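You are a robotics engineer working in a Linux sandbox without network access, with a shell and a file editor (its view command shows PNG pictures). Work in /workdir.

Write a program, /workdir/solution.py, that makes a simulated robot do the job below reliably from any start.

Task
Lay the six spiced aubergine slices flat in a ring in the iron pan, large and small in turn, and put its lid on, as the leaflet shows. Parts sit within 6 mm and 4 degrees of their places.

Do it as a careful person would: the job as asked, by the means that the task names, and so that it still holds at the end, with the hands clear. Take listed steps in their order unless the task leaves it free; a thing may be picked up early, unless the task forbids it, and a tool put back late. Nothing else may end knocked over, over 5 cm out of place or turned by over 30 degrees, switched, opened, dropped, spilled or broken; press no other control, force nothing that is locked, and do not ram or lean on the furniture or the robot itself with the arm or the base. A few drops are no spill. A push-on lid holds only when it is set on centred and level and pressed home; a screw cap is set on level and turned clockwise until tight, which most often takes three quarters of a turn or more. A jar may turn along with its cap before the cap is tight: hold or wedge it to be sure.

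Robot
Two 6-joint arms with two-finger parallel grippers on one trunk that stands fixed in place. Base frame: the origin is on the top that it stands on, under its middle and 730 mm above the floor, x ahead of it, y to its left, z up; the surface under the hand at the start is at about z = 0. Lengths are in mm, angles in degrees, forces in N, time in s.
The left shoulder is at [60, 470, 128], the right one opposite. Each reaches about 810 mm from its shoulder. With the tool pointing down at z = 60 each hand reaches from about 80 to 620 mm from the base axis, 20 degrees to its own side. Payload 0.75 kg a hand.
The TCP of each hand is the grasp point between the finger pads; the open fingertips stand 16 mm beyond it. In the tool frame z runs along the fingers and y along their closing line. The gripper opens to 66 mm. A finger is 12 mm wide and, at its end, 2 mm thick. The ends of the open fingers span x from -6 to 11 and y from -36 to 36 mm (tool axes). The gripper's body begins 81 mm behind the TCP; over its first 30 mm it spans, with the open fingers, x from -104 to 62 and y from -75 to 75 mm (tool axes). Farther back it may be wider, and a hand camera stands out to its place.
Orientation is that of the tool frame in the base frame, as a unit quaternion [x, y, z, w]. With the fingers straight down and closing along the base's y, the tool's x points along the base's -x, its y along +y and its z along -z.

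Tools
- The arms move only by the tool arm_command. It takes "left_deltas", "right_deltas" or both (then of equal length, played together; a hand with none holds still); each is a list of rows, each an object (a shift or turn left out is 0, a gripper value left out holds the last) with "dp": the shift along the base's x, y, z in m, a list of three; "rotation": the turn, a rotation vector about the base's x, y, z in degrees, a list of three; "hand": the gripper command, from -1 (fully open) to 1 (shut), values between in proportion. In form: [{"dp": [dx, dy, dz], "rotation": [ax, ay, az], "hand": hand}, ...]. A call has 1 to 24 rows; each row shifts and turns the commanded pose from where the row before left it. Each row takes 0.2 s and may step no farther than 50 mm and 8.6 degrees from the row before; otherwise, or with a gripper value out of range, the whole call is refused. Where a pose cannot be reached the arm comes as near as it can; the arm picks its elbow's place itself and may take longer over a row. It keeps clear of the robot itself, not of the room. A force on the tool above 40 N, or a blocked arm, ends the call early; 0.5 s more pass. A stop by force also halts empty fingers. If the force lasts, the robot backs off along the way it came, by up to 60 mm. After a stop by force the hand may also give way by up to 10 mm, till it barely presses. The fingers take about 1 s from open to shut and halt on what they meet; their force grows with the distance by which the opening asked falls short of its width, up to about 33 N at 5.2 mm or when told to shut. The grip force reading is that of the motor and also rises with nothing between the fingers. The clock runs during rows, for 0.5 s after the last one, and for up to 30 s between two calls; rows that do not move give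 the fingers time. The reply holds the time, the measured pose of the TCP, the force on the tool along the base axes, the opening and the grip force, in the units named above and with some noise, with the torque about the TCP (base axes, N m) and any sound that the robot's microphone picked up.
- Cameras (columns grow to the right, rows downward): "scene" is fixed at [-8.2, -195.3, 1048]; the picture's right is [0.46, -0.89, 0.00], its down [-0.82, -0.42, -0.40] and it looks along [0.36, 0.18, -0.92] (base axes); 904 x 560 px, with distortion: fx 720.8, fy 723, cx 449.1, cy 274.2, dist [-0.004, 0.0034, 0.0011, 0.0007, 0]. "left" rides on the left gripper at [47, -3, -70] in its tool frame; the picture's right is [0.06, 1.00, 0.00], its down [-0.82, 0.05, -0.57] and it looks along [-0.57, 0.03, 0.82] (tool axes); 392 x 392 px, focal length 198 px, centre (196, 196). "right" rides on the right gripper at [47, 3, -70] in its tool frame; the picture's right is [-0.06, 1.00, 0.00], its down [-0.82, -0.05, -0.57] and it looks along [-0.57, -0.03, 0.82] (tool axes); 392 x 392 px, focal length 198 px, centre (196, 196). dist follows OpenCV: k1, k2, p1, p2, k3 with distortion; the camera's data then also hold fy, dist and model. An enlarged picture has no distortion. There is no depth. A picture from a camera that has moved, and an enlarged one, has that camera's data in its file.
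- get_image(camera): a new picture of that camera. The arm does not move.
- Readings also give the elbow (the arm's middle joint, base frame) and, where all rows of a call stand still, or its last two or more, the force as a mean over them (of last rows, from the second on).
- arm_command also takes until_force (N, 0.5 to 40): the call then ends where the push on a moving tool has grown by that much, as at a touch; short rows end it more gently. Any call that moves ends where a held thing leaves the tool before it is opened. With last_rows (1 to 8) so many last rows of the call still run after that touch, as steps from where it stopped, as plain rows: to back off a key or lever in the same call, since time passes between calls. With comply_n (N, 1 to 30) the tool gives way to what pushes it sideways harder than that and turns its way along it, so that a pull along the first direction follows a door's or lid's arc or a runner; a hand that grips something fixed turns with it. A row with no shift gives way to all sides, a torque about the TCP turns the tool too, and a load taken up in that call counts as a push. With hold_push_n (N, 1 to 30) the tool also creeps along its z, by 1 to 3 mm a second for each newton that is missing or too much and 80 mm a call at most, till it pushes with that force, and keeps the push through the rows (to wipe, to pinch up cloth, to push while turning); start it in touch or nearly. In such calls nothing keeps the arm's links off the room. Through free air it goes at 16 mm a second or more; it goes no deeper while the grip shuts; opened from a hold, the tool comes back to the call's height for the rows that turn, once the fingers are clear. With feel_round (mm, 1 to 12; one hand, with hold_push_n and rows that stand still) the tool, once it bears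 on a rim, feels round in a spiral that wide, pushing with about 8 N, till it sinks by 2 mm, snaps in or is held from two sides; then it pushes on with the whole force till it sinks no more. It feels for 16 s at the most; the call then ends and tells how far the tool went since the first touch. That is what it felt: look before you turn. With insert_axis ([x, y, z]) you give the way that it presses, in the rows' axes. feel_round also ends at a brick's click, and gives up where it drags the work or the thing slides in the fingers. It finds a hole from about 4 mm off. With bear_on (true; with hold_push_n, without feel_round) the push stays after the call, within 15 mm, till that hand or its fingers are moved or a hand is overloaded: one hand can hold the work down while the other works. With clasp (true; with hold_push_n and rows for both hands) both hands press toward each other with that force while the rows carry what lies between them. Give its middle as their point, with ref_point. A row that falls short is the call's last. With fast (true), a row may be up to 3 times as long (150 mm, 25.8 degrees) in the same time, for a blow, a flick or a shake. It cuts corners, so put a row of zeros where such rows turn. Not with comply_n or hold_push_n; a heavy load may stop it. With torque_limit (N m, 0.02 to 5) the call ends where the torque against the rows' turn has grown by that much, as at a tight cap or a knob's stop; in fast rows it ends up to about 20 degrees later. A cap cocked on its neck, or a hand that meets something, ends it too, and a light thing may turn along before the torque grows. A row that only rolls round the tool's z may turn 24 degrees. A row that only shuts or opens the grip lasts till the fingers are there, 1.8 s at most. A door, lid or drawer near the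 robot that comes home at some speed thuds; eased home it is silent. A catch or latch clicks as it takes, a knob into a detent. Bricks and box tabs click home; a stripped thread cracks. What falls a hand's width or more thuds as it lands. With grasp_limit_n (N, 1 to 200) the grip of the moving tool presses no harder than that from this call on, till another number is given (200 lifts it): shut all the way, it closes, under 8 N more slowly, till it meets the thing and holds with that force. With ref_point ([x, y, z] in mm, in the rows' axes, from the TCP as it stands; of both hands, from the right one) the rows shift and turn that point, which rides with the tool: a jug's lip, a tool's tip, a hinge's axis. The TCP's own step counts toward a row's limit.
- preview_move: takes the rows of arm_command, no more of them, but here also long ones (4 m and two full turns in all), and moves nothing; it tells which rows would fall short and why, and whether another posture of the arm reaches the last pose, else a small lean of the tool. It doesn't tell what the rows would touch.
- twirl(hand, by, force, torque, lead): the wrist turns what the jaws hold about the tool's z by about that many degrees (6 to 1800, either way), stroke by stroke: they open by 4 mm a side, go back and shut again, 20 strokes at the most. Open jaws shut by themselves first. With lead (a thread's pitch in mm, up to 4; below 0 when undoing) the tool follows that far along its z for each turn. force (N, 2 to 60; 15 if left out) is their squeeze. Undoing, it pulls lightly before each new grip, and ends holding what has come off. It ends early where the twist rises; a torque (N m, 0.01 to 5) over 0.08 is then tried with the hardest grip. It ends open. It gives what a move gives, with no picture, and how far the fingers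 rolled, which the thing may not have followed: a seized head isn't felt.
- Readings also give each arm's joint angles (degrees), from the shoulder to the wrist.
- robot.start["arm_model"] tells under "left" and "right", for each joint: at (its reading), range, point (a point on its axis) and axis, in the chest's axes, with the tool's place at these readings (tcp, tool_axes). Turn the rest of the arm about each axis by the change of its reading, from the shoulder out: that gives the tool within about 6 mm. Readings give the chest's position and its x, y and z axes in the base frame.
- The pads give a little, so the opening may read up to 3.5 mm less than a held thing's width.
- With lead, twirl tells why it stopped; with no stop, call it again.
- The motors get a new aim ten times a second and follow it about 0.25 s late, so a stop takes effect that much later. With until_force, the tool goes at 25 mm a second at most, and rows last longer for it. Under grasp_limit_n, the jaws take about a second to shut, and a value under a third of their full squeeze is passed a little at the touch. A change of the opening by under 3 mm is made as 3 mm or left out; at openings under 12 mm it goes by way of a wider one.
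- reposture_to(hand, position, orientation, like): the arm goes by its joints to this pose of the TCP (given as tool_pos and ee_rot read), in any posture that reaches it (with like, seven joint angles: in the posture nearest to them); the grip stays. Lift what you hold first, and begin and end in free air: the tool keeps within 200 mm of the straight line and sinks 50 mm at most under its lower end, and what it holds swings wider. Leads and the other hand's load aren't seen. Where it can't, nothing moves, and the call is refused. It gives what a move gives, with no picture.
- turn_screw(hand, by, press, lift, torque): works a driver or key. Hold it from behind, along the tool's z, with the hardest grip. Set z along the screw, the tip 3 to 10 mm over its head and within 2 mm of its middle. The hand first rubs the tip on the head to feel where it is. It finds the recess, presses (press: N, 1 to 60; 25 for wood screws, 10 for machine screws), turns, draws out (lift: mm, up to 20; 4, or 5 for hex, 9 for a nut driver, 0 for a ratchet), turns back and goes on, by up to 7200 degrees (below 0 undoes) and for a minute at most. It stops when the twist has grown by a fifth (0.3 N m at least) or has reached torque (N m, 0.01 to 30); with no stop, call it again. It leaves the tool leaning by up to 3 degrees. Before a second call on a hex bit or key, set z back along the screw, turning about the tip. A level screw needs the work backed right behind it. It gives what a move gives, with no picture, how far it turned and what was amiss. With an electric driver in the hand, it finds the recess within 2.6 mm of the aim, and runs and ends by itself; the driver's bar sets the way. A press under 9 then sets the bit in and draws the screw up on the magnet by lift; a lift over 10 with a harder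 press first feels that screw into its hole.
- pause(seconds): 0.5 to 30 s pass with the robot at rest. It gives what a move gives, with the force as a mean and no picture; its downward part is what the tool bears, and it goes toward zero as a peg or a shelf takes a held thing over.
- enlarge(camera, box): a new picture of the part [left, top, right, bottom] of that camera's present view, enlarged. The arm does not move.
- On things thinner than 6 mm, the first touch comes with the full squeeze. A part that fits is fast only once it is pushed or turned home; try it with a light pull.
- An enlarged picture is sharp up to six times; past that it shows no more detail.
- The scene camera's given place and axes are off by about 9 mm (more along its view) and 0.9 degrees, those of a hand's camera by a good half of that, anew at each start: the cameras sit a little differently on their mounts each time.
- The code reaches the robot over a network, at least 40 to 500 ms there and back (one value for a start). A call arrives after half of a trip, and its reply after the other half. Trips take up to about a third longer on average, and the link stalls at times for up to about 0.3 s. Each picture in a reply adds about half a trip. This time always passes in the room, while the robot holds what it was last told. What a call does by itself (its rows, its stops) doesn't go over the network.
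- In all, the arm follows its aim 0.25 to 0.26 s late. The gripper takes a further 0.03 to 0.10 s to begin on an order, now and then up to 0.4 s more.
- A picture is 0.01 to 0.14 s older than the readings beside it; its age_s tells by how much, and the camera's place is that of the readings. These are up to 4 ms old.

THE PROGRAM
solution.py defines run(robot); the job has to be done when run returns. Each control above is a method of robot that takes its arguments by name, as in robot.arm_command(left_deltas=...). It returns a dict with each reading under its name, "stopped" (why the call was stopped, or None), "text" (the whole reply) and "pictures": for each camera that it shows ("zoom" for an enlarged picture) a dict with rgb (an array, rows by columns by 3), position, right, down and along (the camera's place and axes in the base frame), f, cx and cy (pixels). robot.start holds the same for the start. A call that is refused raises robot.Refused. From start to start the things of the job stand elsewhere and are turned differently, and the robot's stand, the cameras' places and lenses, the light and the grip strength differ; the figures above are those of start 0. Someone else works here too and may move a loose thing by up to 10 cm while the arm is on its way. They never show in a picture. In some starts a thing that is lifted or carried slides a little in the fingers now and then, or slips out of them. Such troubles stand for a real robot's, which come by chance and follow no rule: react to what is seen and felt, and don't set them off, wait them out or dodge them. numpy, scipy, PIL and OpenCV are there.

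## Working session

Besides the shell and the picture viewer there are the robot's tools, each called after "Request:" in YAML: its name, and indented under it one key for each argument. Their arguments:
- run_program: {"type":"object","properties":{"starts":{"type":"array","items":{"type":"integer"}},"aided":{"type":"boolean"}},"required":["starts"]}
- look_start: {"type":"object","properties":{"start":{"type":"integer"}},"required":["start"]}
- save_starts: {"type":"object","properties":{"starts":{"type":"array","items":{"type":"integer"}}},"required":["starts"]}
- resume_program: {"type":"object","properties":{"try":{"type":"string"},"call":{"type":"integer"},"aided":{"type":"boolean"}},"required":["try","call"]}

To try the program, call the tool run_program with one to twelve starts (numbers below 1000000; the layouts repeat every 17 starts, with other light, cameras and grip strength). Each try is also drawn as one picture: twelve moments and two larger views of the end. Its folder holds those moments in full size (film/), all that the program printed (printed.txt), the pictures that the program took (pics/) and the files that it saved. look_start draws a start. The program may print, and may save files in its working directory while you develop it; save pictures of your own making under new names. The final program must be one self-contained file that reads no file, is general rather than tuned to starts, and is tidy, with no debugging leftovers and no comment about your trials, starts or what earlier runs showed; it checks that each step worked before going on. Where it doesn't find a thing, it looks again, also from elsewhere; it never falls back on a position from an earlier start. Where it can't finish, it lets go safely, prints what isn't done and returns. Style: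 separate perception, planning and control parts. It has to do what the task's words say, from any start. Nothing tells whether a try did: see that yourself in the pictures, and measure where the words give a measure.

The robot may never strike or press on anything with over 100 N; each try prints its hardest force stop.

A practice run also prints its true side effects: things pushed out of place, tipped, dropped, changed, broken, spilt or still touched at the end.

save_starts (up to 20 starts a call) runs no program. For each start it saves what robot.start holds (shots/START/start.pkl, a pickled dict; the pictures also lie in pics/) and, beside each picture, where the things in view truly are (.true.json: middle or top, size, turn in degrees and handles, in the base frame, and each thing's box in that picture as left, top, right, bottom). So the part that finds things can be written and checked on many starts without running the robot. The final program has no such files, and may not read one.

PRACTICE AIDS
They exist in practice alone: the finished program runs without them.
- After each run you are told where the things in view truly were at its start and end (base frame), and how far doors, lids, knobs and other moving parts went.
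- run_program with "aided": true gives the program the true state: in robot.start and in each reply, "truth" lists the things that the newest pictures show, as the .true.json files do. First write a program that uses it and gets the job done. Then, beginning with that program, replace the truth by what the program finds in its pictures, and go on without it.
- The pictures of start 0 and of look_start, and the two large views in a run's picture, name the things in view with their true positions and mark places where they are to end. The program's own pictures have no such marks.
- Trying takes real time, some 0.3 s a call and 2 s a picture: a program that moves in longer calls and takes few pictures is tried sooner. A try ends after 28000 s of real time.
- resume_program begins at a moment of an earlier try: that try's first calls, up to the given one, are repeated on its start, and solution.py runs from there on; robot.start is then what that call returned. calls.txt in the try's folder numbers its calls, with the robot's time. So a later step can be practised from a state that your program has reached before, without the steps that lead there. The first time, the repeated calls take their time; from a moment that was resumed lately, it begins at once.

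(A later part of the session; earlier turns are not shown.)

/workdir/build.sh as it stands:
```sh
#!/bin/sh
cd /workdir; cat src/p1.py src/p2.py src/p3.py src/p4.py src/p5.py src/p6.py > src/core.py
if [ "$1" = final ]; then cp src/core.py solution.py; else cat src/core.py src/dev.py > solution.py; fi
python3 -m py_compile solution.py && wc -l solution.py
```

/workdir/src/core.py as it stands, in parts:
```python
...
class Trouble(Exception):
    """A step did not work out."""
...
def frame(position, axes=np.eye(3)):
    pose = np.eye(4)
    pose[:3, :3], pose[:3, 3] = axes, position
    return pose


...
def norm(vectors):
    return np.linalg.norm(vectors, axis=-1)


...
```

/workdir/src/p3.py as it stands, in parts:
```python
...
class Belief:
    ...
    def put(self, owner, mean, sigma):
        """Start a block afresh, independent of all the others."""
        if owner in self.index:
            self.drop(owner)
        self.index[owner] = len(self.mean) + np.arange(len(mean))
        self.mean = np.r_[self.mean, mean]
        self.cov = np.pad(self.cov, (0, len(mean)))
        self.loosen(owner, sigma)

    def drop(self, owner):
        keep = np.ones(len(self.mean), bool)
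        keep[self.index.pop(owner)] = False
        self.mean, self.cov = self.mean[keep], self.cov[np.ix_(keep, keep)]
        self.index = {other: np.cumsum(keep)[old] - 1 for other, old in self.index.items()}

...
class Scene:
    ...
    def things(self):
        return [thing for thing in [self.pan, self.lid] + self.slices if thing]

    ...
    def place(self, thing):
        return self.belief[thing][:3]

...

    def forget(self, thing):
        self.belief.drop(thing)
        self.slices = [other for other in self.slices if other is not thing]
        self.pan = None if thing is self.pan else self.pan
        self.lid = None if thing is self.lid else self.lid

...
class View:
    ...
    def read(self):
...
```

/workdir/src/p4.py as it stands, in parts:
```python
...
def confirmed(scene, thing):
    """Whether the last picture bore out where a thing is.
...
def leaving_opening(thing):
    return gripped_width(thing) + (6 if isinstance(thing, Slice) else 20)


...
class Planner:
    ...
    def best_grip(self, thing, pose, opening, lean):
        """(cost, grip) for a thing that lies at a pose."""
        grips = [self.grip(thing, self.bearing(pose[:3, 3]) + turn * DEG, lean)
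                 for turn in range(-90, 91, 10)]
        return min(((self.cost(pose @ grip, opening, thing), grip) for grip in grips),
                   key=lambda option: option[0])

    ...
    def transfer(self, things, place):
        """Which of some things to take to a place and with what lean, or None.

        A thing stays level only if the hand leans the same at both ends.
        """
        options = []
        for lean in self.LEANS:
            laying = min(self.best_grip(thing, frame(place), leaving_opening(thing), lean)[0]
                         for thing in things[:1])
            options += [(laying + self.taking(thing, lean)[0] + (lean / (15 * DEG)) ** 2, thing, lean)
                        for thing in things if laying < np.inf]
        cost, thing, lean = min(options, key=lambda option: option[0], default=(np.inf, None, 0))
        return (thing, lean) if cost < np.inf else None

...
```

```bash
cd /workdir; cat src/p5.py src/p6.py
```

```text
# ---------------------------------------------------------------------------
# Control
# ---------------------------------------------------------------------------

class Arm:
    """Drives one soft arm to given joint readings.

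    Each joint trails its command by its friction and by a sag that depends on
    posture and load, so the command leads by as much. The sag is learnt from
    where each move ends.
    """

    FRICTION = np.array([0.3, 0.6, 0.3, 0.1, 0.1, 0.25]) * DEG
    MOST_ROWS, ROW_TURN, LEAD_STEP = 24, 6 * DEG, 0.45 * DEG

    def __init__(self, robot, side, chain):
        self.robot, self.side, self.chain = robot, side, chain
        self.sag, self.way, self.lead = np.zeros(6), np.zeros(6), np.zeros(6)
        self.read(robot.start)
        self.command = None

    def read(self, reply):
        """Take the joint angles from a reply, refined by the finer reading of the TCP."""
        joints = np.array(reply[self.side + "_joint angles"])[self.chain.moving] * DEG
        tool, axes, points = self.chain.links(joints)
        shift = reply[self.side + "_tool_pos"] - tool[:3, 3]
        self.joints = joints + shift @ np.linalg.pinv(np.cross(axes, tool[:3, 3] - points))
        self.opening = reply[self.side + "_width"]

    def take_over(self):
        """Command the present pose outright, so that rows count from a known pose."""
        self.command, like = self.chain.pose(self.joints), np.zeros(7)
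        like[self.chain.moving] = self.joints / DEG
        self.read(self.robot.reposture_to(
            hand=self.side, position=self.command[:3, 3].tolist(), like=like.tolist(),
            orientation=Rotation.from_matrix(self.command[:3, :3]).as_quat().tolist()))

    def send(self, rows, **options):
        for first in range(0, len(rows), self.MOST_ROWS):
            part = {self.side + "_deltas": rows[first:first + self.MOST_ROWS]}
            reply = self.robot.arm_command(**part, **options)
            self.read(reply)
            if reply["stopped"] or "out of reach" in reply["text"]:
                self.command, self.lead = self.chain.pose(self.joints), np.zeros(6)
                raise Trouble(reply["stopped"] or "the arm fell short")

    def follow(self, commands):
        rows = []
        for joints in commands:
            pose = self.chain.pose(joints)
            shift, turn = gap_between(self.command, pose)
            count = int(max(norm(shift) / 48, norm(turn) / (8.3 * DEG))) + 1
            rows += [{"dp": (shift / count / 1000).tolist(),
                      "rotation": (turn / count / DEG).tolist()}] * count
            self.command = pose
        self.send(rows)

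    def line_to(self, goal, row_length):
        """Joint angles along the straight line to a goal, easing in and out."""
        start = self.chain.pose(self.joints)
        shift, turn = gap_between(start, self.chain.pose(goal))
        count = int(1.5 * max(norm(shift) / row_length, norm(turn) / self.ROW_TURN)) + 1
        path = [self.joints]
        for share in np.arange(1, count + 1) / count:
            share = share ** 2 * (3 - 2 * share)
            pose = frame(start[:3, 3] + share * shift, spin(share * turn) @ start[:3, :3])
            path.append(self.chain.solve(pose, path[-1]))
            if path[-1] is None:
                raise Trouble("the way there is out of reach")

    def glide(self, goal, row_length, learn=True):
        if self.command is None:
            self.take_over()
        path, commands = self.line_to(goal, row_length), []
        path = np.vstack([path] + [path[-1:]] * 2)
        for step, joints in zip(np.diff(path, axis=0), path[1:]):
            self.way = np.where(np.abs(step) > 0.04 * DEG, np.sign(step), self.way)
            change = self.sag + self.way * self.FRICTION - self.lead
            self.lead = self.lead + np.clip(change, -self.LEAD_STEP, self.LEAD_STEP)
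            commands.append(joints + self.lead)
        self.follow(commands)
        if learn:
            sag = commands[-1] - self.joints - self.way * self.FRICTION
            self.sag = self.sag + 0.65 * np.clip(sag - self.sag, -2 * DEG, 2 * DEG)

    def off_by(self, goal):
        """The TCP's distance from a goal, with height counting for less."""
        return norm((self.chain.pose(goal) - self.chain.pose(self.joints))[:3, 3] * [1, 1, 0.65])

    def set_opening(self, opening, force=200.0):
        hand = float(np.clip(1 - 2 * opening / FULL_OPENING, -1, 1))
        self.send([{"hand": hand}] + [{"dp": [0, 0, 0]}] * 2, grasp_limit_n=force)


class Hand:
    """One arm with its gripper and camera, moved by where things truly are."""

    # Fingertips and loads cross the table above this height.
    CLEAR_HEIGHT = 82.0
    QUICK, GENTLE = 36.0, 14.0

    def __init__(self, robot, arm, scene):
        self.robot, self.arm, self.scene, self.side = robot, arm, scene, arm.side
        self.planner = Planner(scene, arm.side)
        self.load, self.empty_sag = None, arm.sag

    def tool(self):
        return self.scene.tool(self.side, self.arm.joints)

    def shoot(self):
        return self.robot.get_image(camera=self.side)["pictures"][self.side]

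    def calibrate(self):
        """Find the camera's place, with other ground behind the fingers if they show badly."""
        errors = self.scene.errors[self.side]
        for turn in (0, 35, -35):
            if errors.mount_match < 0.92:
                self.travel(self.planner.rest(turn * DEG * SIDES[self.side]))
                errors.calibrate(Picture(self.shoot()), self.arm.opening)

    def look(self):
        self.scene.observe(self.side, self.shoot(), self.arm.joints, self.arm.opening)

    def look_at(self, place, distance=300.0, turn=0.0):
        tool = self.planner.viewpoint(np.asarray(place, float), distance, turn)
        if tool is not None:
            self.travel(tool)
            if not self.load and self.arm.opening < FULL_OPENING - 2:
                self.arm.set_opening(FULL_OPENING)
            self.look()

    def move(self, tool, within=np.inf, pace=GENTLE, learn=True):
        """Go straight to a pose, and correct until the tool is that near to it."""
        goal = self.scene.joints_for(self.side, tool, self.arm.joints)
        if goal is None:
            raise Trouble("a pose is out of reach")
        for _ in range(5):
            self.arm.glide(goal, pace, learn)
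            if self.arm.off_by(goal) < within:
                return
        if self.arm.off_by(goal) > within + 5:
            raise Trouble("the hand does not get there")

    def lowest_point(self, tool):
        lowest = transform(tool, gripper_points(self.arm.opening))[:, 2].min()
        if self.load:
            below = Slice.HALF_HEIGHT if isinstance(self.load, Slice) else Lid.LIP
            lowest = min(lowest, (tool @ self.scene.in_hand(self.load))[2, 3] - below)
        return lowest

    def cleared(self, tool):
        """A pose, raised if need be so that all it carries is above the things."""
        return raised(tool, max(self.CLEAR_HEIGHT - self.lowest_point(tool), 0))

    def rise(self):
        if self.lowest_point(self.tool()) < self.CLEAR_HEIGHT - 3:
            self.move(self.cleared(self.tool()), within=6)

    def travel(self, tool):
        self.rise()
        self.move(self.cleared(tool), pace=self.QUICK)

    def holds(self):
        return self.load is not None and abs(self.arm.opening - gripped_width(self.load)) < 9

    def take(self, thing, lean):
        """Come down on a thing, looking at it on the way, and lift it."""
        scene, handling = self.scene, HANDLING[type(thing)]
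        cost, grip = self.planner.taking(thing, lean)
        if cost == np.inf:
            raise Trouble("there is no room to grip it")
        self.travel(raised(scene.pose(thing) @ grip, handling.hover))
        self.arm.set_opening(taking_opening(scene, thing))
        planned = scene.place(thing)
        for height, within in handling.taking:
            self.look()
            if not confirmed(scene, thing) or norm(scene.place(thing) - planned) > 15:
                raise Trouble("it is not where it was")
            self.move(raised(scene.pose(thing) @ grip, height), within)
        self.arm.set_opening(0, handling.force)
        scene.attach(thing, self.side, self.arm.joints)
        self.load, self.empty_sag = thing, self.arm.sag
        if not self.holds():
            raise Trouble("the fingers missed it")
        self.rise()

    def lay(self, find_place):
        """Set the load down at a place in or on the pan, looking at both on the way."""
        scene, thing = self.scene, self.load
        handling, planned = HANDLING[type(thing)], find_place()
        turn = spin(self.planner.laying_turn(thing, planned) * UP)

        def above(height):
            return frame(find_place() + height * UP, turn) @ inverse(scene.in_hand(thing))

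        self.travel(above(handling.laying[0][0]))
        for stage, (height, within) in enumerate(handling.laying):
            self.look()
            if not self.holds():
                raise Trouble("it slipped out")
            if stage == 0 and not confirmed(scene, scene.pan) or norm(find_place() - planned) > 15:
                raise Trouble("the pan is not where it was")
            self.move(above(height), within)
        self.set_down(above(0), find_place()[2])

    def set_down(self, tool, height):
        """Lower the load the last bit, let it take its own weight, and let go."""
        thing = self.load
        self.move(raised(tool, -1), learn=False)
        if isinstance(thing, Lid):
            self.arm.sag = self.empty_sag
            self.arm.glide(self.arm.joints, self.GENTLE, learn=False)
        joints = self.arm.joints
        self.arm.set_opening(leaving_opening(thing), HANDLING[type(thing)].force)
        self.scene.detach(thing, joints, height)
        self.load = None
        self.move(raised(self.tool(), 25))
        self.rise()

    def recover(self):
        """After trouble: note a lost load, and get clear of the things."""
        if self.load and not self.holds():
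            self.scene.forget(self.load)
            self.arm.set_opening(gripped_width(self.load) + 6)
            self.load, self.arm.sag = None, self.empty_sag
        self.rise()

    def put_back(self):
        """Return the load to where it was taken from."""
        if self.holds():
            self.travel(self.load.frozen_tool)
            self.set_down(self.load.frozen_tool, self.scene.place(self.load)[2])

    def retire(self):
        """Leave the middle of the table to the other hand."""
        rest = self.planner.rest()
        if SIDES[self.side] * (rest - self.tool())[1, 3] > 20 or self.tool()[2, 3] < 150:
            self.travel(rest)


# ---------------------------------------------------------------------------
# The job
# ---------------------------------------------------------------------------

class Job:
    """Large slices, small slices, lid: each step is checked and redone if need be."""

    # Spots that the hands look at in turn, with y counted toward the hand's own side.
    MIDDLE_SPOTS = [(350, 30), (350, 170), (350, -110), (230, 30), (450, 30)]
    SIDE_SPOTS = [(350, 280), (290, 330), (430, 220), (230, 170), (450, 400), (350, 30),
                  (220, 30), (350, -110), (350, 480)]
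    SLICE_AIM, LID_AIM, ALLOWED = 3.7, 4.5, 5.5
    MOST_STEPS, MOST_TROUBLES = 28, 8

    def __init__(self, robot):
        start, arms, errors = robot.start, {}, {}
        for side in SIDES:
            chain = Chain(start["arm_model"][side], np.array(start["chest position"]))
            picture = Picture(start["pictures"][side])
            arms[side] = Arm(robot, side, chain)
            errors[side] = ArmErrors(chain, chain.tool, picture.read_camera)
            errors[side].calibrate(picture, arms[side].opening)
        self.scene = Scene(errors)
        self.hands = [Hand(robot, arms[side], self.scene) for side in SIDES]
        self.hand, self.acquainted = self.hands[0], []
        self.tries = dict.fromkeys(SLOTS + ["lid"], 0)
        self.to_do = ["the ring of slices", "the lid"]

    def run(self):
        for step in (self.ring_step, self.lid_step):
            if not self.repeat(step):
                return
            self.to_do.pop(0)

    def repeat(self, step):
        """Take a step again and again until it reports that all is in place."""
        troubles, troubled = 0, False
        for _ in range(self.MOST_STEPS):
            try:
                if troubled:
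                    self.hand.recover()
                    self.survey(self.hand)
                troubled = False
                if step():
                    return True
            except Trouble as trouble:
                print("Trouble:", trouble)
                troubles, troubled = troubles + 1, True
                if troubles > self.MOST_TROUBLES:
                    break
        return False

    def finish(self):
        for hand in self.hands:
            for action in (hand.recover, hand.put_back, hand.retire):
                try:
                    action()
                except Trouble as trouble:
                    print("While clearing the hands:", trouble)
        print("Not done: " + " and ".join(self.to_do) if self.to_do else "Done.")

    def tolerance(self, target):
        """Aim well inside the allowance, but do not fuss for ever."""
        aim = self.LID_AIM if target == "lid" else self.SLICE_AIM
        return aim if self.tries[target] < 3 else self.ALLOWED

    # Finding things

    def use(self, hand):
        """Make a hand the working one; it first learns its errors from views of the pan."""
        if hand is not self.hand or not self.acquainted:
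            for other in self.hands:
                if other is not hand:
                    other.retire()
        self.hand = hand
        if hand not in self.acquainted:
            hand.calibrate()
            self.find_pan(hand)
            for distance, turn in ((280, -35), (230, 35)):
                hand.look_at(self.scene.place(self.scene.pan), distance, turn * DEG)
            self.acquainted.append(hand)

    def search(self, hand, spots, found):
        for x, y in spots:
            hand.look_at([x, y * SIDES[hand.side], BOARD_TOP])
            if found():
                return True
        return False

    def find_pan(self, hand):
        scene = self.scene

        def seen():
            return scene.pan is not None and scene.pan.in_view

        if scene.pan:
            hand.look_at(scene.place(scene.pan))
        if not (seen() or self.search(hand, self.MIDDLE_SPOTS, seen)):
            raise Trouble("the pan is not to be seen")
        for turn in (50, -50, 20, -20, 80, -80):
            if scene.pan.handles_found:
                return
            hand.look_at(scene.place(scene.pan), 300, turn * DEG)
        raise Trouble("the pan's handles are not to be seen")

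    def survey(self, hand):
        self.use(hand)
        self.find_pan(hand)

    def find(self, found, name, hands):
        """Look about with one hand and then the other until something has been found."""
        if found():
            return
        for hand in hands:
            self.use(hand)
            if self.search(hand, self.SIDE_SPOTS, found):
                return
        raise Trouble(name + " is not to be seen")

    # Moving things

    def bring(self, things, find_place):
        """Take one of some things, unless one is in the hand already, and lay it in place."""
        if not self.hand.load:
            place = self.scene.place(things[0])
            hands = sorted(self.hands, key=lambda hand: hand.planner.distance(place)
                           - 150 * (hand is self.hand))
            for hand in hands:
                plan = hand.planner.transfer(things, find_place())
                if plan:
                    self.use(hand)
                    hand.take(*plan)
                    break
            else:
                raise Trouble("neither hand can take it there")
        self.hand.lay(find_place)

    def open_slots(self):
        return [slot for slot in SLOTS if not occupant(self.scene, slot, self.tolerance(slot))]

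    def loose_slices(self):
        placed = [occupant(self.scene, slot, self.tolerance(slot)) for slot in SLOTS]
        return [thing for thing in self.scene.slices if thing not in placed]

    def ring_step(self):
        """Lay one slice; True once the whole ring has been seen to be right."""
        scene = self.scene
        self.use(self.hand)
        if not scene.pan.handles_found:
            self.find_pan(self.hand)
        if not self.open_slots():
            for turn in (-30, 30):
                self.hand.look_at(scene.place(scene.pan), 230, turn * DEG)
            return not self.open_slots()
        if len(scene.slices) < SLICE_COUNT and not self.hand.load:
            self.search(self.hand, self.SIDE_SPOTS, lambda: len(scene.slices) >= SLICE_COUNT)
        size = self.hand.load.size if self.hand.load else self.open_slots()[0].size

        def at_hand():
            return [thing for thing in self.loose_slices() if thing.size == size]

        self.find(at_hand, "a " + size + " slice", sorted(self.hands, key=lambda h: h is not self.hand))
        slots = [slot for slot in self.open_slots() if slot.size == size]
        if not slots:
            self.hand.put_back()
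            return False
        things = [thing for thing in at_hand() if thing.held_by or in_pan(scene, thing)][:1]
        if things and in_pan(scene, things[0]):
            slot = min(slots, key=lambda s: norm(slot_place(scene, s) - scene.place(things[0])))
        else:
            slot = max(slots, key=lambda s: self.hand.planner.distance(slot_place(scene, s)))
        self.bring(things or at_hand(), lambda: slot_place(scene, slot))
        self.tries[slot] += 1
        self.hand.look()
        return False

    def inspect_lid(self):
        """Look at the lid from several sides; whether it was seen."""
        sights = 0
        for turn in (-25, 25, 0):
            self.hand.look_at(self.scene.place(self.scene.lid), 260, turn * DEG)
            sights += self.scene.lid.in_view
            if sights > self.scene.lid.on_pan:
                break
        return sights > 0

    def lid_step(self):
        """Put the lid on; True once it has been seen to sit right."""
        scene = self.scene
        if not scene.lid_wanted:
            self.use(next(hand for hand in self.hands if hand is not self.hand))
            scene.lid_wanted = True
        self.find(lambda: scene.lid, "the lid", sorted(self.hands, key=lambda h: h is not self.hand))
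        if not self.hand.load:
            if not self.inspect_lid():
                scene.forget(scene.lid)
                return False
            if miss(scene, scene.lid, lid_place(scene)) < self.tolerance("lid"):
                return True
        self.bring([scene.lid], lambda: lid_place(scene))
        self.tries["lid"] += 1
        return False


def run(robot):
    job = Job(robot)
    try:
        job.run()
    except robot.Refused as refusal:
        print("The robot refused a call:", refusal)
    finally:
        job.finish()
```

```bash
cd /workdir; cat src/dev.py; cat tmp/score.py; ls; ls tmp
```

```text
# DEV ONLY
import pickle, traceback, time as _time
np.set_printoptions(suppress=True, precision=1, linewidth=220)
EV = []; _S = {}
def _wrap(cls, name, before=None, after=None):
    f = getattr(cls, name)
    def g(self, *a, **k):
        b = before(self, *a, **k) if before else None
        try:
            return f(self, *a, **k)
        finally:
            if after: after(self, b, *a, **k)
    setattr(cls, name, g)
_LINES = []
def _p(*a): _LINES.append(' '.join(str(x) for x in a))
def _nm(t): return getattr(t, 'size', type(t).__name__)[:3]
_SG = []
_wrap(View, 'fuse', lambda self, s: _SG.extend(s))
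def _obs_b(self, side, shot, joints, opening):
    _SG.clear(); EV.append(('observe', side, shot, joints, opening, self.lid_wanted, _S.get('truth'))); return self.tool(side, joints)
def _obs_a(self, b, side, shot, joints, opening):
    t = self.tool(side, joints); h = [x for x in self.things() if x.held_by]
    _p('  pic', sum(e[0] == 'observe' for e in EV) - 1, 't=%.0f' % _S['t'], side[0], t[:3, 3], 'd', t[:3, 3] - b[:3, 3], 'n=%d' % len(self.slices), ' '.join('%s:%.2f/%.2f' % (_nm(s.thing), s.seen, s.match) for s in _SG),
       *(['held', self.in_hand(h[0])[:3, 3], self.belief[h[0]][3:5] / DEG] if h else []))
_wrap(Scene, 'observe', _obs_b, _obs_a)
_wrap(ArmErrors, 'calibrate', None, lambda self, b, pic, op: (EV.append(('mount', self.chain.shoulder[1] > 0, self.mount)), _p('MOUNT %.2f' % self.mount_match, (inverse(self.read_mount) @ self.mount)[:3, 3])))
_wrap(Scene, 'attach', lambda self, t, side, j: EV.append(('attach', self.place(t), isinstance(t, Lid), side, j)))
_wrap(Scene, 'detach', lambda self, t, j, h: EV.append(('detach', j, h)))
_wrap(Arm, 'glide', lambda self, *a, **k: (self.joints, np.array([self.sag, self.sag]), self.off_by(a[0])),
      lambda self, b, goal, *a, **k: (EV.append(('glide', self.side, b[0], goal, b[1], self.joints)), _S.setdefault('g', []).append('%.0f>%.1f' % (b[2], self.off_by(goal)))))
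def _mv(self, b, *a, **k): _p('    move', ' '.join(_S.pop('g', [])))
_wrap(Hand, 'move', None, _mv)
_wrap(Hand, 'take', lambda self, t, lean: _p('TAKE', _nm(t), self.scene.belief[t] / [1, 1, 1, DEG, DEG, DEG, 1], 'lean', round(lean / DEG), 'cost %.1f' % self.planner.taking(t, lean)[0]), lambda self, b, *a: _p('  width', self.arm.opening))
def _rep(sc):
    if sc.pan:
        _p('  EST', [round(float(min([miss(sc, t, slot_place(sc, s)) for t in sc.slices] + [99])), 1) for s in SLOTS], 'pan', sc.belief[sc.pan][[0, 1, 5]] / [1, 1, DEG], *(['lid', sc.place(sc.lid) - lid_place(sc), sc.belief[sc.lid][3:5] / DEG] if sc.lid else []))
_wrap(Job, 'bring', None, lambda self, b, *a: _rep(self.scene))
_wrap(Job, 'finish', lambda self: _rep(self.scene))
class _R:
    def __init__(s, r): s.r = r; s.start = r.start; s.Refused = r.Refused
    def __getattr__(s, n):
        def f(**k):
            r = getattr(s.r, n)(**k); _S['t'] = r.get('time_s', _S.get('t', 0)); _S['truth'] = r.get('truth', _S.get('truth')); _S['n'] = _S.get('n', 0) + 1
            if n == 'arm_command':
                EV.append(('call', k, {a: b for a, b in r.items() if a != 'truth'}))
                for l in r['text'].split('\n'):
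                    if not l.startswith(('left_', 'right_', 'time_s', 'chest', 'hardest', 'stops so', 'left joints', 'right joints')): _p('  !!', _S['n'], l[:200])
            return r
        return f
def _score(truth):
    pan=next(t for t in truth if t['name']=='iron pan'); c=np.array(pan['centre'][:2]); out=[]
    for size,off in (('large',0),('small',60)):
        for k in range(3):
            a=np.radians(pan['yaw']+off+120*k); p=c+64*np.array([np.cos(a),np.sin(a)])
            out.append(min([np.linalg.norm(np.array(t['centre'][:2])-p)+(50 if abs(t['centre'][2]-25)>2 or t.get('tilt',0)>3 else 0) for t in truth if t['name'].startswith(size)]+[99]))
    lid=[t for t in truth if 'lid' in t['name']]
    return np.array(out),(np.array(lid[0]['centre'])-pan['centre']-[0,0,50],lid[0].get('tilt')) if lid else None
_run = run
_print = print
def print(*a): _p('>>', *a); _print(*a)
def run(robot):
    EV.clear(); _LINES.clear(); _S.clear(); _S['t'] = 0
    EV.append(('start', dict(robot.start)))
    try: _run(_R(robot))
    except Exception: _print(traceback.format_exc()[-1200:])
    try: _print('TRUE', *_score(_S['truth']))
    except Exception: pass
    _print('takes', sum(l.startswith('TAKE') for l in _LINES), 'warn', sum('!!' in l for l in _LINES), *[l for l in _LINES if 'EST' in l][-1:])
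    open('dev.txt', 'w').write('\n'.join(_LINES) + '\n'); pickle.dump(EV, open('ev.pkl', 'wb'))
import sys,pickle,numpy as np,glob
np.set_printoptions(suppress=True, precision=1, linewidth=220)
def score(truth):
    pan=next(t for t in truth if t['name']=='iron pan'); c=np.array(pan['centre'][:2]); out=[]
    for size,off in (('large',0),('small',60)):
        for k in range(3):
            a=np.radians(pan['yaw']+off+120*k); p=c+64*np.array([np.cos(a),np.sin(a)])
            out.append(min([np.linalg.norm(np.array(t['centre'][:2])-p)+(50 if abs(t['centre'][2]-25)>2 or t.get('tilt',0)>3 else 0) for t in truth if t['name'].startswith(size)]+[99]))
    lid=[t for t in truth if 'lid' in t['name']]
    return np.array(out),(np.array(lid[0]['centre'])-pan['centre']-[0,0,50],lid[0].get('tilt')) if lid else None
if __name__=='__main__':
  for d in sorted(sum([glob.glob('/workdir/runs/'+a+'*') for a in sys.argv[1:]],[])):
    EV=pickle.load(open(d+'/ev.pkl','rb')); O=[e for e in EV if e[0]=='observe']
    known=[(t['name'],np.array(t['centre'])) for t in EV[0][1]['truth']]; notes=[]; held=False; k=-1; fresh=False
    for e in EV[1:]:
        if e[0]=='attach': held=True
        if e[0]=='detach': held=False; fresh=True
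        if e[0]=='observe':
            k+=1
            for t in e[6]:
                c=np.array(t['centre'])
                if not any(n==t['name'] and np.linalg.norm(c-p)<2.5 for n,p in known) and any(n==t['name'] for n,p in known):
                    if held and c[2]>27: continue
                    if not (fresh and abs(c[1]-O[-1][6][0]['centre'][1])<400 and ('slice' in t['name'] or 'lid' in t['name']) and np.linalg.norm(c[:2]-[p for n,p in known if n=='iron pan'][0][:2])<75): notes.append((k,t['name'],t['centre'],t.get('tilt')))
                    known.append((t['name'],c))
    print(d.split('/')[-1],*score(O[-1][6]),notes[:6])
__pycache__
build.sh
pics
runs
shots
solution.py
src
start0
tmp
a.png
a1.py
a2.py
a3.py
a4.py
a5.py
a6.py
a7.py
a8.py
a9.py
ev.py
exp_head.py
exp_joint.py
exp_joint2.py
fing.pkl
gl.py
jp.py
jp2.py
leaf.png
leaf.py
lib.py
lidchk.py
liddraw.py
lidfit.py
lidfit2.py
lidfit3.py
lids.pkl
lidvar.py
m0.png
m1.png
mnt.py
mnt2.py
mont.py
o1.txt
o2.txt
pan.py
poses.pkl
replay.py
replay0.py
s.png
s2.png
s_15.png
s_t4.png
score.py
sheet.py
unwrap.py
```

View /workdir/start0/pics/000_scene.png

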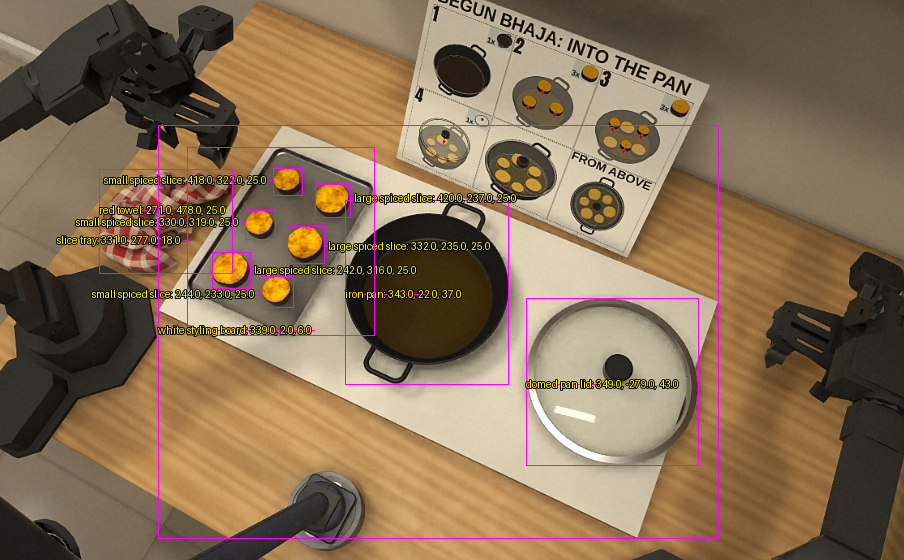

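```bash
cd /workdir; ls runs | tail -30; ls runs/014*13*/ | head -20; cat runs/014*_13*/dev.txt | head -120
```

```text
004_start0
005_start15
005_start4
006_start15
007_start2
007_start5
008_start0
009_start0
009_start4
010_start0
010_start4
011_start0
012_start1
012_start2
012_start4
012_start6
013_start10
013_start3
013_start5
013_start7
013_start8
013_start9
014_start101
014_start102
014_start11
014_start12
014_start13
014_start14
014_start15
014_start16
calls.txt
dev.txt
ev.pkl
film
film.png
pics
printed.txt
solution.pycat: 'runs/014*_13*/dev.txt': No such file or directory
```

```bash
cd /workdir; python3 - <<'E'
import re
p='src/p5.py'; s=open(p).read()
s=s.replace('''            if not confirmed(scene, thing) or norm(scene.place(thing) - planned) > 15:
                raise Trouble("it is not where it was")
''','''            if thing not in scene.things() or not confirmed(scene, thing):
                scene.forget(thing)
                raise Trouble("it is no longer there")
            if norm(scene.place(thing) - planned) > 15:
                raise Trouble("it has been moved")
''')
open(p,'w').write(s)
p='src/p3.py'; s=open(p).read()
s=s.replace('''    def forget(self, thing):
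        self.belief.drop(thing)
''','''    def forget(self, thing):
        self.belief.drop(thing)
''')
s=s.replace('''        if owner in self.index:
            self.drop(owner)
        self.index[owner] = len''','''        self.drop(owner)
        self.index[owner] = len''')
s=s.replace('''        keep[self.index.pop(owner)] = False''','''        keep[self.index.pop(owner, [])] = False''')
open(p,'w').write(s)
p='src/p4.py'; s=open(p).read()
s=s.replace('''        """Which of some things to take to a place and with what lean, or None.

        A thing stays level only if the hand leans the same at both ends.
        """
        options = []
        for lean in self.LEANS:
            laying = min(self.best_grip(thing, frame(place), leaving_opening(thing), lean)[0]
                         for thing in things[:1])
''','''        """Which of some alike things to take to a place and with what lean, or None.

        A thing stays level only if the hand leans the same at both ends.
        """
        options = []
        for lean in self.LEANS:
            laying = self.best_grip(things[0], frame(place), leaving_opening(things[0]), lean)[0]
''')
open(p,'w').write(s)
E
./build.sh; cat runs/014_start13/dev.txt | head -150
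```

```text
1694 solution.py
    move 215>8.0
  pic 0 t=5 l [326.7 102.1 202.2] d [ 8.1 11.3  1.1] n=2 Pan:0.80/0.99 lar:1.00/1.00 lar:0.53/1.00
    move 53>3.5
  pic 1 t=9 l [357.5  58.2 191.8] d [-0.4 -1.1 -0.6] n=2 Pan:0.83/0.92
    move 60>2.0
  pic 2 t=14 l [316.7  25.2 148.8] d [-0.7  1.1 -0.5] n=2 Pan:0.71/0.98
    move 297>3.7
  pic 3 t=18 l [297.7 321.3 217.2] d [-0.2  0.1 -1.2] n=6 lar:1.00/1.00 lar:0.78/1.00 lar:1.00/1.00 sma:1.00/1.00 sma:1.00/1.00 sma:1.00/1.00
TAKE lar [330.2 231.9  25.1   0.3   0.1   0.    0.1] lean 17 cost 0.0
    move 116>2.3
  pic 4 t=22 l [327.3 236.5 104.7] d [-2.4  2.8 -0.3] n=6 Pan:0.29/0.80 lar:0.62/1.00 lar:1.00/1.00 sma:0.57/1.00 sma:0.93/0.95
    move 31>1.6
  pic 5 t=25 l [329.9 232.8  57.2] d [ 0.1 -0.3 -0.2] n=6 lar:0.55/1.00 lar:1.00/1.00 sma:0.38/1.00
    move 14>1.2
    move 44>1.4
  width 53.8
    move 287>4.4
  pic 6 t=35 l [375.9 -52.3  95.8] d [-0.4 -0.5 -1.4] n=6 lar:0.68/1.00 Pan:0.19/0.96 held [ 2.4 -0.  12.7] [ 0.5 -0.3]
    move 21>1.3
  pic 7 t=37 l [377.  -52.5  60.9] d [ 0.2 -0.2 -0.4] n=6 lar:0.65/1.00 Pan:0.15/0.95 held [ 2.3 -0.1 12.6] [ 0.2 -0.5]
    move 13>0.7
    move 3>0.9
    move 16>4.1
    move 29>0.5
  EST [99.0, 0.5, 99.0, 63.5, 64.2, 99.0] pan [ 347.2    3.2 -181.5]
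  pic 8 t=45 l [378.4 -50.1  99.9] d [ 0.2 -0.3  0. ] n=6 Pan:0.27/0.99 lar:1.00/1.00
TAKE lar [241.2 315.7  24.8  -0.1   0.    0.    0.1] lean 0 cost 0.1
    move 382>6.2
  pic 9 t=52 l [244.7 313.1 114.9] d [-0.7  0.5  0.5] n=6 Pan:0.44/0.80 lar:1.00/1.00 lar:1.00/1.00 sma:0.65/1.00 sma:0.33/1.00 sma:0.38/1.00
    move 38>1.2
  pic 10 t=55 l [243.6 314.8  59.1] d [-0.1  0.1  0.1] n=6 lar:1.00/1.00 lar:1.00/1.00 sma:0.62/1.00 sma:0.38/1.00
    move 16>1.2
    move 45>1.1
  width 55.2
    move 289>4.1
  pic 11 t=66 l [379.9  55.4  95.8] d [-0.  -0.2 -0.4] n=6 lar:0.75/0.97 Pan:0.44/0.90 lar:0.80/0.97 held [ 2.   0.3 11.7] [-0.3 -0.2]
    move 22>2.3 2>1.7
  pic 12 t=69 l [379.7  56.9  59.5] d [ 0.3  0.  -0.5] n=6 lar:0.75/1.00 Pan:0.45/0.76 lar:1.00/1.00 held [ 1.8  0.2 12. ] [-0.8 -0.6]
    move 13>2.1 2>1.0
    move 2>1.2
    move 16>2.6
    move 28>0.4
  EST [99.0, 0.8, 1.1, 63.2, 63.5, 63.3] pan [ 347.1    3.5 -181.2]
  pic 13 t=78 l [377.4  57.1  98.7] d [-0.1 -0.6  0.3] n=6 Pan:0.56/0.88 lar:1.00/1.00 lar:1.00/1.00
TAKE lar [417.3 233.4  24.2  -0.3  -0.9   0.    0.2] lean 0 cost 0.2
    move 181>2.7
  pic 14 t=85 l [422.  234.1 110. ] d [0.4 1.5 0. ] n=6 lar:1.00/1.00 sma:1.00/1.00
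    move 34>2.3 2>0.7
  pic 15 t=89 l [420.6 232.1  57.7] d [-0.1 -0.1  0.4] n=6 lar:1.00/1.00 sma:0.68/1.00
    move 14>1.5
    move 44>2.4
  width 54.3
    move 268>1.1
  pic 16 t=100 l [284.2   2.1 100.4] d [-1.5 -2.4 -0.7] n=6 lar:0.75/0.83 Pan:0.49/0.97 lar:0.72/0.97 held [ 2.2 -0.5 13.2] [-0.4 -1.2]
    move 24>1.7
  pic 17 t=102 l [285.7   2.   64.7] d [ 0.  -0.1 -0.3] n=6 lar:0.75/0.97 Pan:0.41/0.95 lar:1.00/1.00 held [ 2.  -0.4 13.5] [-0.6 -1.8]
    move 15>0.9
    move 4>0.9
    move 16>3.2
    move 29>1.5
  EST [0.9, 0.6, 1.8, 63.4, 64.2, 62.2] pan [ 347.6    2.8 -181.6]
  pic 18 t=110 l [285.6   5.1  97.2] d [ 0.1 -0.1  0.3] n=6 Pan:0.51/0.97 lar:1.00/1.00 lar:1.00/1.00
TAKE sma [329.7 316.2  24.6   0.3   0.    0.    0. ] lean 9 cost 0.0
    move 313>4.1
  pic 19 t=116 l [331.7 316.8 112.8] d [ 0.4  1.8 -0. ] n=6 sma:1.00/1.00 sma:0.53/1.00 sma:0.93/0.97
    move 35>0.6
  pic 20 t=119 l [330.8 315.9  59.5] d [0.  0.4 0.1] n=6 sma:1.00/1.00 sma:0.88/1.00
    move 15>1.3
    move 44>1.6
  width 43.1
    move 323>5.7
  pic 21 t=131 l [411.9  -0.4  93.8] d [-0.9 -1.  -0.5] n=6 sma:0.65/1.00 Pan:0.20/1.00 lar:0.35/1.00 lar:0.33/1.00 lar:0.47/1.00 held [ 3.3  0.2 10.8] [-0.2 -0.1]
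    move 21>2.5 2>3.8 4>0.7
  pic 22 t=135 l [412.   -0.7  60. ] d [-0.2 -0.1 -0.3] n=6 sma:0.68/1.00 Pan:0.14/0.93 lar:0.47/1.00 held [ 3.1  0.5 11.2] [-0.4 -0.4]
    move 13>3.6 4>2.7 3>1.4 1>1.1
    move 3>2.1
    move 16>1.4
    move 25>1.3
  EST [1.6, 0.9, 2.3, 63.1, 0.9, 61.8] pan [ 348.3    2.6 -181.6]
  pic 23 t=147 l [412.2  -0.5  98.6] d [ 0.1 -0.   0.5] n=6 Pan:0.26/1.00 lar:0.35/1.00 lar:0.68/1.00 lar:0.47/1.00 sma:1.00/1.00
TAKE sma [242.8 231.4  24.6   0.1  -0.    0.    0. ] lean 9 cost 0.0
    move 284>4.3
  pic 24 t=154 l [243.5 228.8 113.3] d [-0.6  0.5  0.2] n=6 Pan:0.58/0.83 lar:0.45/1.00 lar:1.00/1.00 lar:0.70/1.00 sma:1.00/1.00 sma:1.00/1.00
    move 36>1.7
  pic 25 t=156 l [245.3 230.1  61. ] d [ 1.  -0.2  0.1] n=6 Pan:0.46/0.72 lar:0.33/1.00 lar:1.00/1.00 lar:0.53/0.95 sma:0.82/1.00 sma:1.00/1.00
    move 16>1.5
    move 44>2.1
  width 42.8
    move 283>6.0
  pic 26 t=167 l [309.1 -44.7  94.6] d [-0.8 -1.4 -0. ] n=6 sma:0.68/0.96 lar:0.57/1.00 lar:0.33/1.00 sma:1.00/1.00 held [ 1.2  0.9 12.1] [-0.3 -0.4]
  EST [7.5, 9.5, 8.4, 56.5, 10.0, 66.6] pan [ 344.7   11.1 -181.3]
>> Trouble: the pan is not where it was
    move 6>0.3
    move 137>3.1
  pic 27 t=171 l [316.5  70.6 213. ] d [0.2 0.9 0.7] n=6 sma:0.65/1.00 Pan:0.62/0.92 lar:0.72/0.97 lar:0.38/0.93 held [ 1.1  0.7 12.1] [-0.7 -0.2]
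    move 139>1.9
  pic 28 t=174 l [314.4 -51.   99.5] d [ 0.2 -0.2 -0.8] n=6 sma:0.68/0.96 Pan:0.21/0.84 lar:0.50/1.00 lar:0.38/0.93 sma:1.00/1.00 held [ 1.   0.7 12.4] [-0.9 -0.4]
    move 24>1.5
  pic 29 t=176 l [312.9 -50.8  61.8] d [0.3 0.3 0. ] n=6 sma:0.68/0.89 Pan:0.19/0.83 lar:0.50/1.00 sma:0.35/1.00 held [ 0.9  0.8 12.5] [-1.  -0.5]
    move 14>0.6
    move 3>1.1
    move 16>1.6
    move 28>1.2
  EST [0.8, 0.6, 3.0, 0.3, 0.5, 61.1] pan [ 349.1    3.3 -182.2]
  pic 30 t=184 l [313.7 -48.2  97.7] d [-0.2 -0.1  0.1] n=6 Pan:0.28/0.87 lar:0.55/1.00 lar:0.70/0.96 lar:0.40/1.00 sma:1.00/1.00 sma:1.00/1.00
TAKE sma [418.3 316.3  24.3  -0.   -0.1   0.    0. ] lean 0 cost 0.1
    move 379>2.9
  pic 31 t=191 l [422.6 317.2 110.1] d [0.4 0.9 0.2] n=6 sma:1.00/1.00
    move 34>1.9 2>1.4
  pic 32 t=195 l [420.1 315.9  58.4] d [0.  0.3 0.4] n=6 sma:1.00/1.00
    move 15>1.3
    move 44>1.3
  width 43.1
    move 276>1.9
  pic 33 t=206 l [319.7  59.   99.4] d [-1.5 -0.9 -0.6] n=6 sma:0.68/0.63 Pan:0.30/0.88 lar:1.00/1.00 lar:0.53/1.00 sma:0.88/0.97 held [ 3.   0.1 11.2] [-0.6 -0.1]
    move 25>1.6
  pic 34 t=208 l [320.5  60.1  61.5] d [ 0.   0.1 -0.3] n=6 sma:0.68/0.81 Pan:0.21/0.88 lar:0.80/1.00 lar:0.55/1.00 sma:0.38/1.00 held [ 2.9  0.3 12. ] [-0.6  0.1]
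    move 14>1.0
    move 4>0.9
    move 16>1.3
    move 27>2.7
  EST [1.5, 0.2, 2.8, 1.3, 0.4, 0.9] pan [ 349.1    2.8 -181.9]
  pic 35 t=216 l [323.9  58.2  95.3] d [ 0.2 -0.1  0.2] n=6 Pan:0.32/0.84 lar:0.85/1.00 lar:0.53/1.00 lar:1.00/0.97 sma:0.72/1.00 sma:1.00/1.00
    move 2>1.0
    move 50>1.7
  pic 36 t=226 l [356.1  42.2 154.9] d [0.7 0.1 0.8] n=6 Pan:0.63/0.92 lar:0.72/1.00 lar:1.00/1.00 lar:1.00/1.00 sma:0.88/1.00 sma:0.95/0.97 sma:1.00/1.00
    move 41>0.7
  pic 37 t=230 l [317.6  28.  150.7] d [-0.6  0.  -0. ] n=6 Pan:0.65/0.95 lar:1.00/1.00 lar:0.82/0.97 lar:0.82/1.00 sma:1.00/1.00 sma:0.70/1.00 sma:1.00/1.00
    move 380>3.4
    move 418>9.1
  pic 38 t=240 r [318.9 -32.3 166.6] d [  9.9  28.8 -23.9] n=9 Pan:0.63/0.88 lar:0.93/0.97 lar:1.00/1.00 sma:0.80/0.97 sma:1.00/1.00 sma:0.33/1.00 lar:1.00/1.00 sma:0.80/0.97 sma:0.80/1.00
    move 32>2.2
  pic 39 t=244 r [286.7 -30.3 182.1] d [-2.8 -5.5  0.3] n=9 Pan:0.64/0.99 lar:1.00/1.00 lar:0.82/1.00 sma:1.00/1.00 lar:0.93/1.00 sma:1.00/1.00 sma:0.57/0.96
    move 72>1.5
  pic 40 t=249 r [351.2 -33.6 137.8] d [-2.8 10.5  0.3] n=9 Pan:0.57/0.87 lar:0.65/1.00 lar:1.00/1.00 lar:0.42/1.00 sma:0.42/1.00 sma:1.00/1.00 sma:0.42/1.00 lar:0.90/1.00 sma:0.60/1.00 sma:1.00/1.00
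    move 261>2.7
  pic 41 t=254 r [ 321.1 -303.2  215.8] d [-2.3 -3.7 -1.1] n=9 Lid:0.86/0.89 Pan:0.31/0.82
    move 34>0.6
  pic 42 t=257 r [ 323.1 -318.7  171. ] d [ 1.4 -1.7 -1.6] n=9 Lid:0.83/0.96
TAKE Lid [ 378.7 -315.1   19.4   -0.6    1.1   -0.    -0.1] lean 9 cost 0.0
    move 64>2.9
  pic 43 t=262 r [ 383.6 -311.7  141.1] d [3.1 2.5 2.8] n=9 Lid:0.63/0.90
    move 24>0.7
  pic 44 t=264 r [ 379.9 -314.3  105.5] d [ 0.9 -0.1 -0. ] n=9 Lid:0.61/0.84
    move 21>1.6 2>1.7 2>1.1
  width 0.0
  EST [2.1, 0.7, 2.1, 1.8, 0.6, 0.7] pan [ 348.     2.  -182.4] lid [  27.8 -318.   -41.4] [-0.6  1.5]
>> Trouble: the fingers missed it
    move 15>1.3
    move 256>1.9
```

Request:
run_program:
  starts: [13,11,6,2]
  aided: true

```text
start 13: the program ran to its end; ended at 299 s after 172 calls; force stops 0; side effects: none; picture: runs/016_start13/film.png
truly, at the start (base frame, mm): iron pan middle [345.0, -7.0, 37.0], turned 177.0 degrees; large spiced slice middle [246.0, 307.0, 25.0], turned -91.0 degrees; small spiced slice middle [245.0, 223.0, 25.0], turned -21.0 degrees; large spiced slice middle [333.0, 222.0, 25.0], turned 49.0 degrees; small spiced slice middle [422.0, 304.0, 25.0], turned 119.0 degrees; large spiced slice middle [420.0, 220.0, 25.0], turned -171.0 degrees; small spiced slice middle [334.0, 306.0, 25.0], turned -101.0 degrees; domed pan lid middle [365.0, -326.0, 43.0], turned 85.0 degrees; slice tray middle [333.0, 264.0, 18.0], turned -91.0 degrees; red towel middle [271.0, 478.0, 25.0], its own corners [[364.0, 406.0, 1.0], [257.0, 498.0, 1.0], [221.0, 412.0, 1.0], [352.0, 522.0, 1.0]], 21% lying open; white styling board middle [328.0, -11.0, 6.0], turned -91.0 degrees
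truly, at the end (base frame, mm): iron pan middle [345.0, -7.0, 37.0], turned 177.0 degrees; large spiced slice middle [281.0, -3.0, 25.0], turned -85.0 degrees; small spiced slice middle [409.0, -10.0, 25.0], turned -41.0 degrees; large spiced slice middle [380.0, 47.0, 25.0], turned 0.0 degrees; small spiced slice middle [316.0, 53.0, 25.0], turned -2.0 degrees; large spiced slice middle [373.0, -63.0, 25.0], turned 169.0 degrees; small spiced slice middle [311.0, -60.0, 25.0], turned -115.0 degrees; domed pan lid middle [346.0, -7.0, 87.0], turned 114.0 degrees; red towel middle [271.0, 478.0, 25.0], its own corners [[364.0, 406.0, 1.0], [257.0, 498.0, 1.0], [221.0, 412.0, 1.0], [352.0, 522.0, 1.0]], 21% lying open; slice tray middle [333.0, 264.0, 18.0], turned -91.0 degrees; white styling board middle [328.0, -11.0, 6.0], turned -91.0 degrees
Done.
TRUE [0.7 1.5 0.4 1.1 0.4 3. ] (array([1., 0., 0.]), 0)
takes 7 warn 0   EST [0.7, 1.0, 0.7, 1.1, 0.7, 3.7] pan [ 350.8   -0.2 -181.5] lid [ 1.2 -0.3 -0. ] [-0. -0.]

start 11: the program ran to its end; ended at 391 s after 193 calls; force stops 0; side effects: none; picture: runs/016_start11/film.png
truly, at the start (base frame, mm): iron pan middle [358.0, -7.0, 37.0], turned -94.0 degrees; large spiced slice middle [249.0, 319.0, 25.0], turned -90.0 degrees; small spiced slice middle [249.0, 235.0, 25.0], turned -20.0 degrees; large spiced slice middle [337.0, 235.0, 25.0], turned 50.0 degrees; small spiced slice middle [425.0, 319.0, 25.0], turned 120.0 degrees; large spiced slice middle [425.0, 235.0, 25.0], turned -170.0 degrees; small spiced slice middle [337.0, 319.0, 25.0], turned -100.0 degrees; domed pan lid middle [293.0, -347.0, 43.0], turned 75.0 degrees; slice tray middle [337.0, 277.0, 18.0], turned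 -90.0 degrees; red towel middle [271.0, 478.0, 25.0], its own corners [[364.0, 406.0, 1.0], [257.0, 498.0, 1.0], [221.0, 412.0, 1.0], [352.0, 522.0, 1.0]], 21% lying open; white styling board middle [336.0, 2.0, 6.0], turned -90.0 degrees
truly, at the end (base frame, mm): iron pan middle [358.0, -7.0, 37.0], turned -94.0 degrees; large spiced slice middle [306.0, 29.0, 25.0], turned -112.0 degrees; small spiced slice middle [362.0, 57.0, 25.0], turned 20.0 degrees; large spiced slice middle [353.0, -73.0, 25.0], turned 28.0 degrees; small spiced slice middle [412.0, -42.0, 25.0], turned 42.0 degrees; large spiced slice middle [413.0, 22.0, 25.0], turned -162.0 degrees; small spiced slice middle [301.0, -36.0, 25.0], turned -131.0 degrees; domed pan lid middle [357.0, -8.0, 87.0], turned 75.0 degrees; red towel middle [271.0, 478.0, 25.0], its own corners [[364.0, 406.0, 1.0], [257.0, 498.0, 1.0], [221.0, 412.0, 1.0], [352.0, 522.0, 1.0]], 21% lying open; slice tray middle [337.0, 277.0, 18.0], turned -90.0 degrees
Trouble: stopped in row 8 (right hand): the held thing left the tool; the commanded pose is now the measured one
Done.
TRUE [2.2 2.7 1.1 1.2 0.5 1.1] (array([-1., -1.,  0.]), 0)
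takes 8 warn 1   EST [2.8, 2.2, 1.0, 1.3, 1.2, 0.8] pan [361.8  -4.7 -94. ] lid [-0.9 -0.6 -0.1] [-0. -0.]

start 6: the program ran to its end; ended at 339 s after 186 calls; force stops 0; side effects: none; picture: runs/016_start6/film.png
truly, at the start (base frame, mm): iron pan middle [332.0, -7.0, 37.0], turned -90.0 degrees; large spiced slice middle [251.0, 271.0, 25.0], turned -89.0 degrees; small spiced slice middle [252.0, 187.0, 25.0], turned -19.0 degrees; large spiced slice middle [340.0, 188.0, 25.0], turned 51.0 degrees; small spiced slice middle [427.0, 273.0, 25.0], turned 121.0 degrees; large spiced slice middle [427.0, 189.0, 25.0], turned -169.0 degrees; small spiced slice middle [339.0, 272.0, 25.0], turned -99.0 degrees; domed pan lid middle [339.0, -333.0, 43.0], turned 166.0 degrees; white styling board middle [342.0, -45.0, 6.0], turned -89.0 degrees; slice tray middle [339.0, 230.0, 18.0], turned -89.0 degrees; red towel middle [271.0, 428.0, 25.0], its own corners [[364.0, 356.0, 1.0], [257.0, 448.0, 1.0], [221.0, 362.0, 1.0], [352.0, 472.0, 1.0]], 21% lying open; pan leaflet middle [646.0, -70.0, 133.0], turned -90.0 degrees
truly, at the end (base frame, mm): iron pan middle [332.0, -7.0, 37.0], turned -90.0 degrees; large spiced slice middle [389.0, 26.0, 25.0], turned -156.0 degrees; small spiced slice middle [388.0, -38.0, 25.0], turned -55.0 degrees; large spiced slice middle [332.0, -72.0, 25.0], turned 32.0 degrees; small spiced slice middle [333.0, 58.0, 25.0], turned 126.0 degrees; large spiced slice middle [278.0, 26.0, 25.0], turned -161.0 degrees; small spiced slice middle [277.0, -39.0, 25.0], turned -121.0 degrees; domed pan lid middle [332.0, -9.0, 87.0], turned -161.0 degrees; red towel middle [271.0, 428.0, 25.0], its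 own corners [[364.0, 356.0, 1.0], [257.0, 448.0, 1.0], [221.0, 362.0, 1.0], [352.0, 472.0, 1.0]], 21% lying open; slice tray middle [339.0, 230.0, 18.0], turned -89.0 degrees; white styling board middle [342.0, -45.0, 6.0], turned -89.0 degrees; pan leaflet middle [646.0, -70.0, 133.0], turned -90.0 degrees
Done.
TRUE [1.  1.9 1.7 1.2 1.4 0.4] (array([ 0., -2.,  0.]), 0)
takes 7 warn 0   EST [1.7, 2.1, 1.6, 1.6, 2.0, 0.6] pan [330.7  -5.1 -89.7] lid [-0.6 -1.7 -0. ] [0. 0.]

start 2: the program ran to its end; ended at 329 s after 185 calls; force stops 0; side effects: none; picture: runs/016_start2/film.png
truly, at the start (base frame, mm): iron pan middle [349.0, 14.0, 37.0], turned -90.0 degrees; large spiced slice middle [256.0, 311.0, 25.0], turned -90.0 degrees; small spiced slice middle [257.0, 227.0, 25.0], turned -20.0 degrees; large spiced slice middle [345.0, 228.0, 25.0], turned 50.0 degrees; small spiced slice middle [432.0, 311.0, 25.0], turned 120.0 degrees; large spiced slice middle [432.0, 227.0, 25.0], turned -170.0 degrees; small spiced slice middle [344.0, 311.0, 25.0], turned -100.0 degrees; domed pan lid middle [349.0, -352.0, 43.0], turned 66.0 degrees; red towel middle [271.0, 478.0, 25.0], its own corners [[364.0, 406.0, 1.0], [257.0, 498.0, 1.0], [221.0, 412.0, 1.0], [352.0, 522.0, 1.0]], 21% lying open; slice tray middle [344.0, 269.0, 18.0], turned -90.0 degrees
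truly, at the end (base frame, mm): iron pan middle [349.0, 14.0, 37.0], turned -90.0 degrees; large spiced slice middle [405.0, 46.0, 25.0], turned -42.0 degrees; small spiced slice middle [404.0, -18.0, 25.0], turned -73.0 degrees; large spiced slice middle [350.0, -50.0, 25.0], turned 30.0 degrees; small spiced slice middle [348.0, 80.0, 25.0], turned 119.0 degrees; large spiced slice middle [293.0, 45.0, 25.0], turned -158.0 degrees; small spiced slice middle [293.0, -18.0, 25.0], turned -129.0 degrees; domed pan lid middle [348.0, 14.0, 87.0], turned 108.0 degrees; red towel middle [271.0, 478.0, 25.0], its own corners [[364.0, 406.0, 1.0], [257.0, 498.0, 1.0], [221.0, 412.0, 1.0], [352.0, 522.0, 1.0]], 21% lying open; slice tray middle [344.0, 270.0, 18.0], turned -90.0 degrees; white styling board middle [344.0, -6.0, 6.0], turned -90.0 degrees
Done.
TRUE [1.  0.6 1.2 0.4 2.2 0.6] (array([-1.,  0.,  0.]), 0)
takes 7 warn 0   EST [0.7, 0.8, 1.2, 1.4, 3.7, 1.4] pan [354.5  11.1 -90.4] lid [-1.1  0.5 -0.1] [-0. -0.]
```

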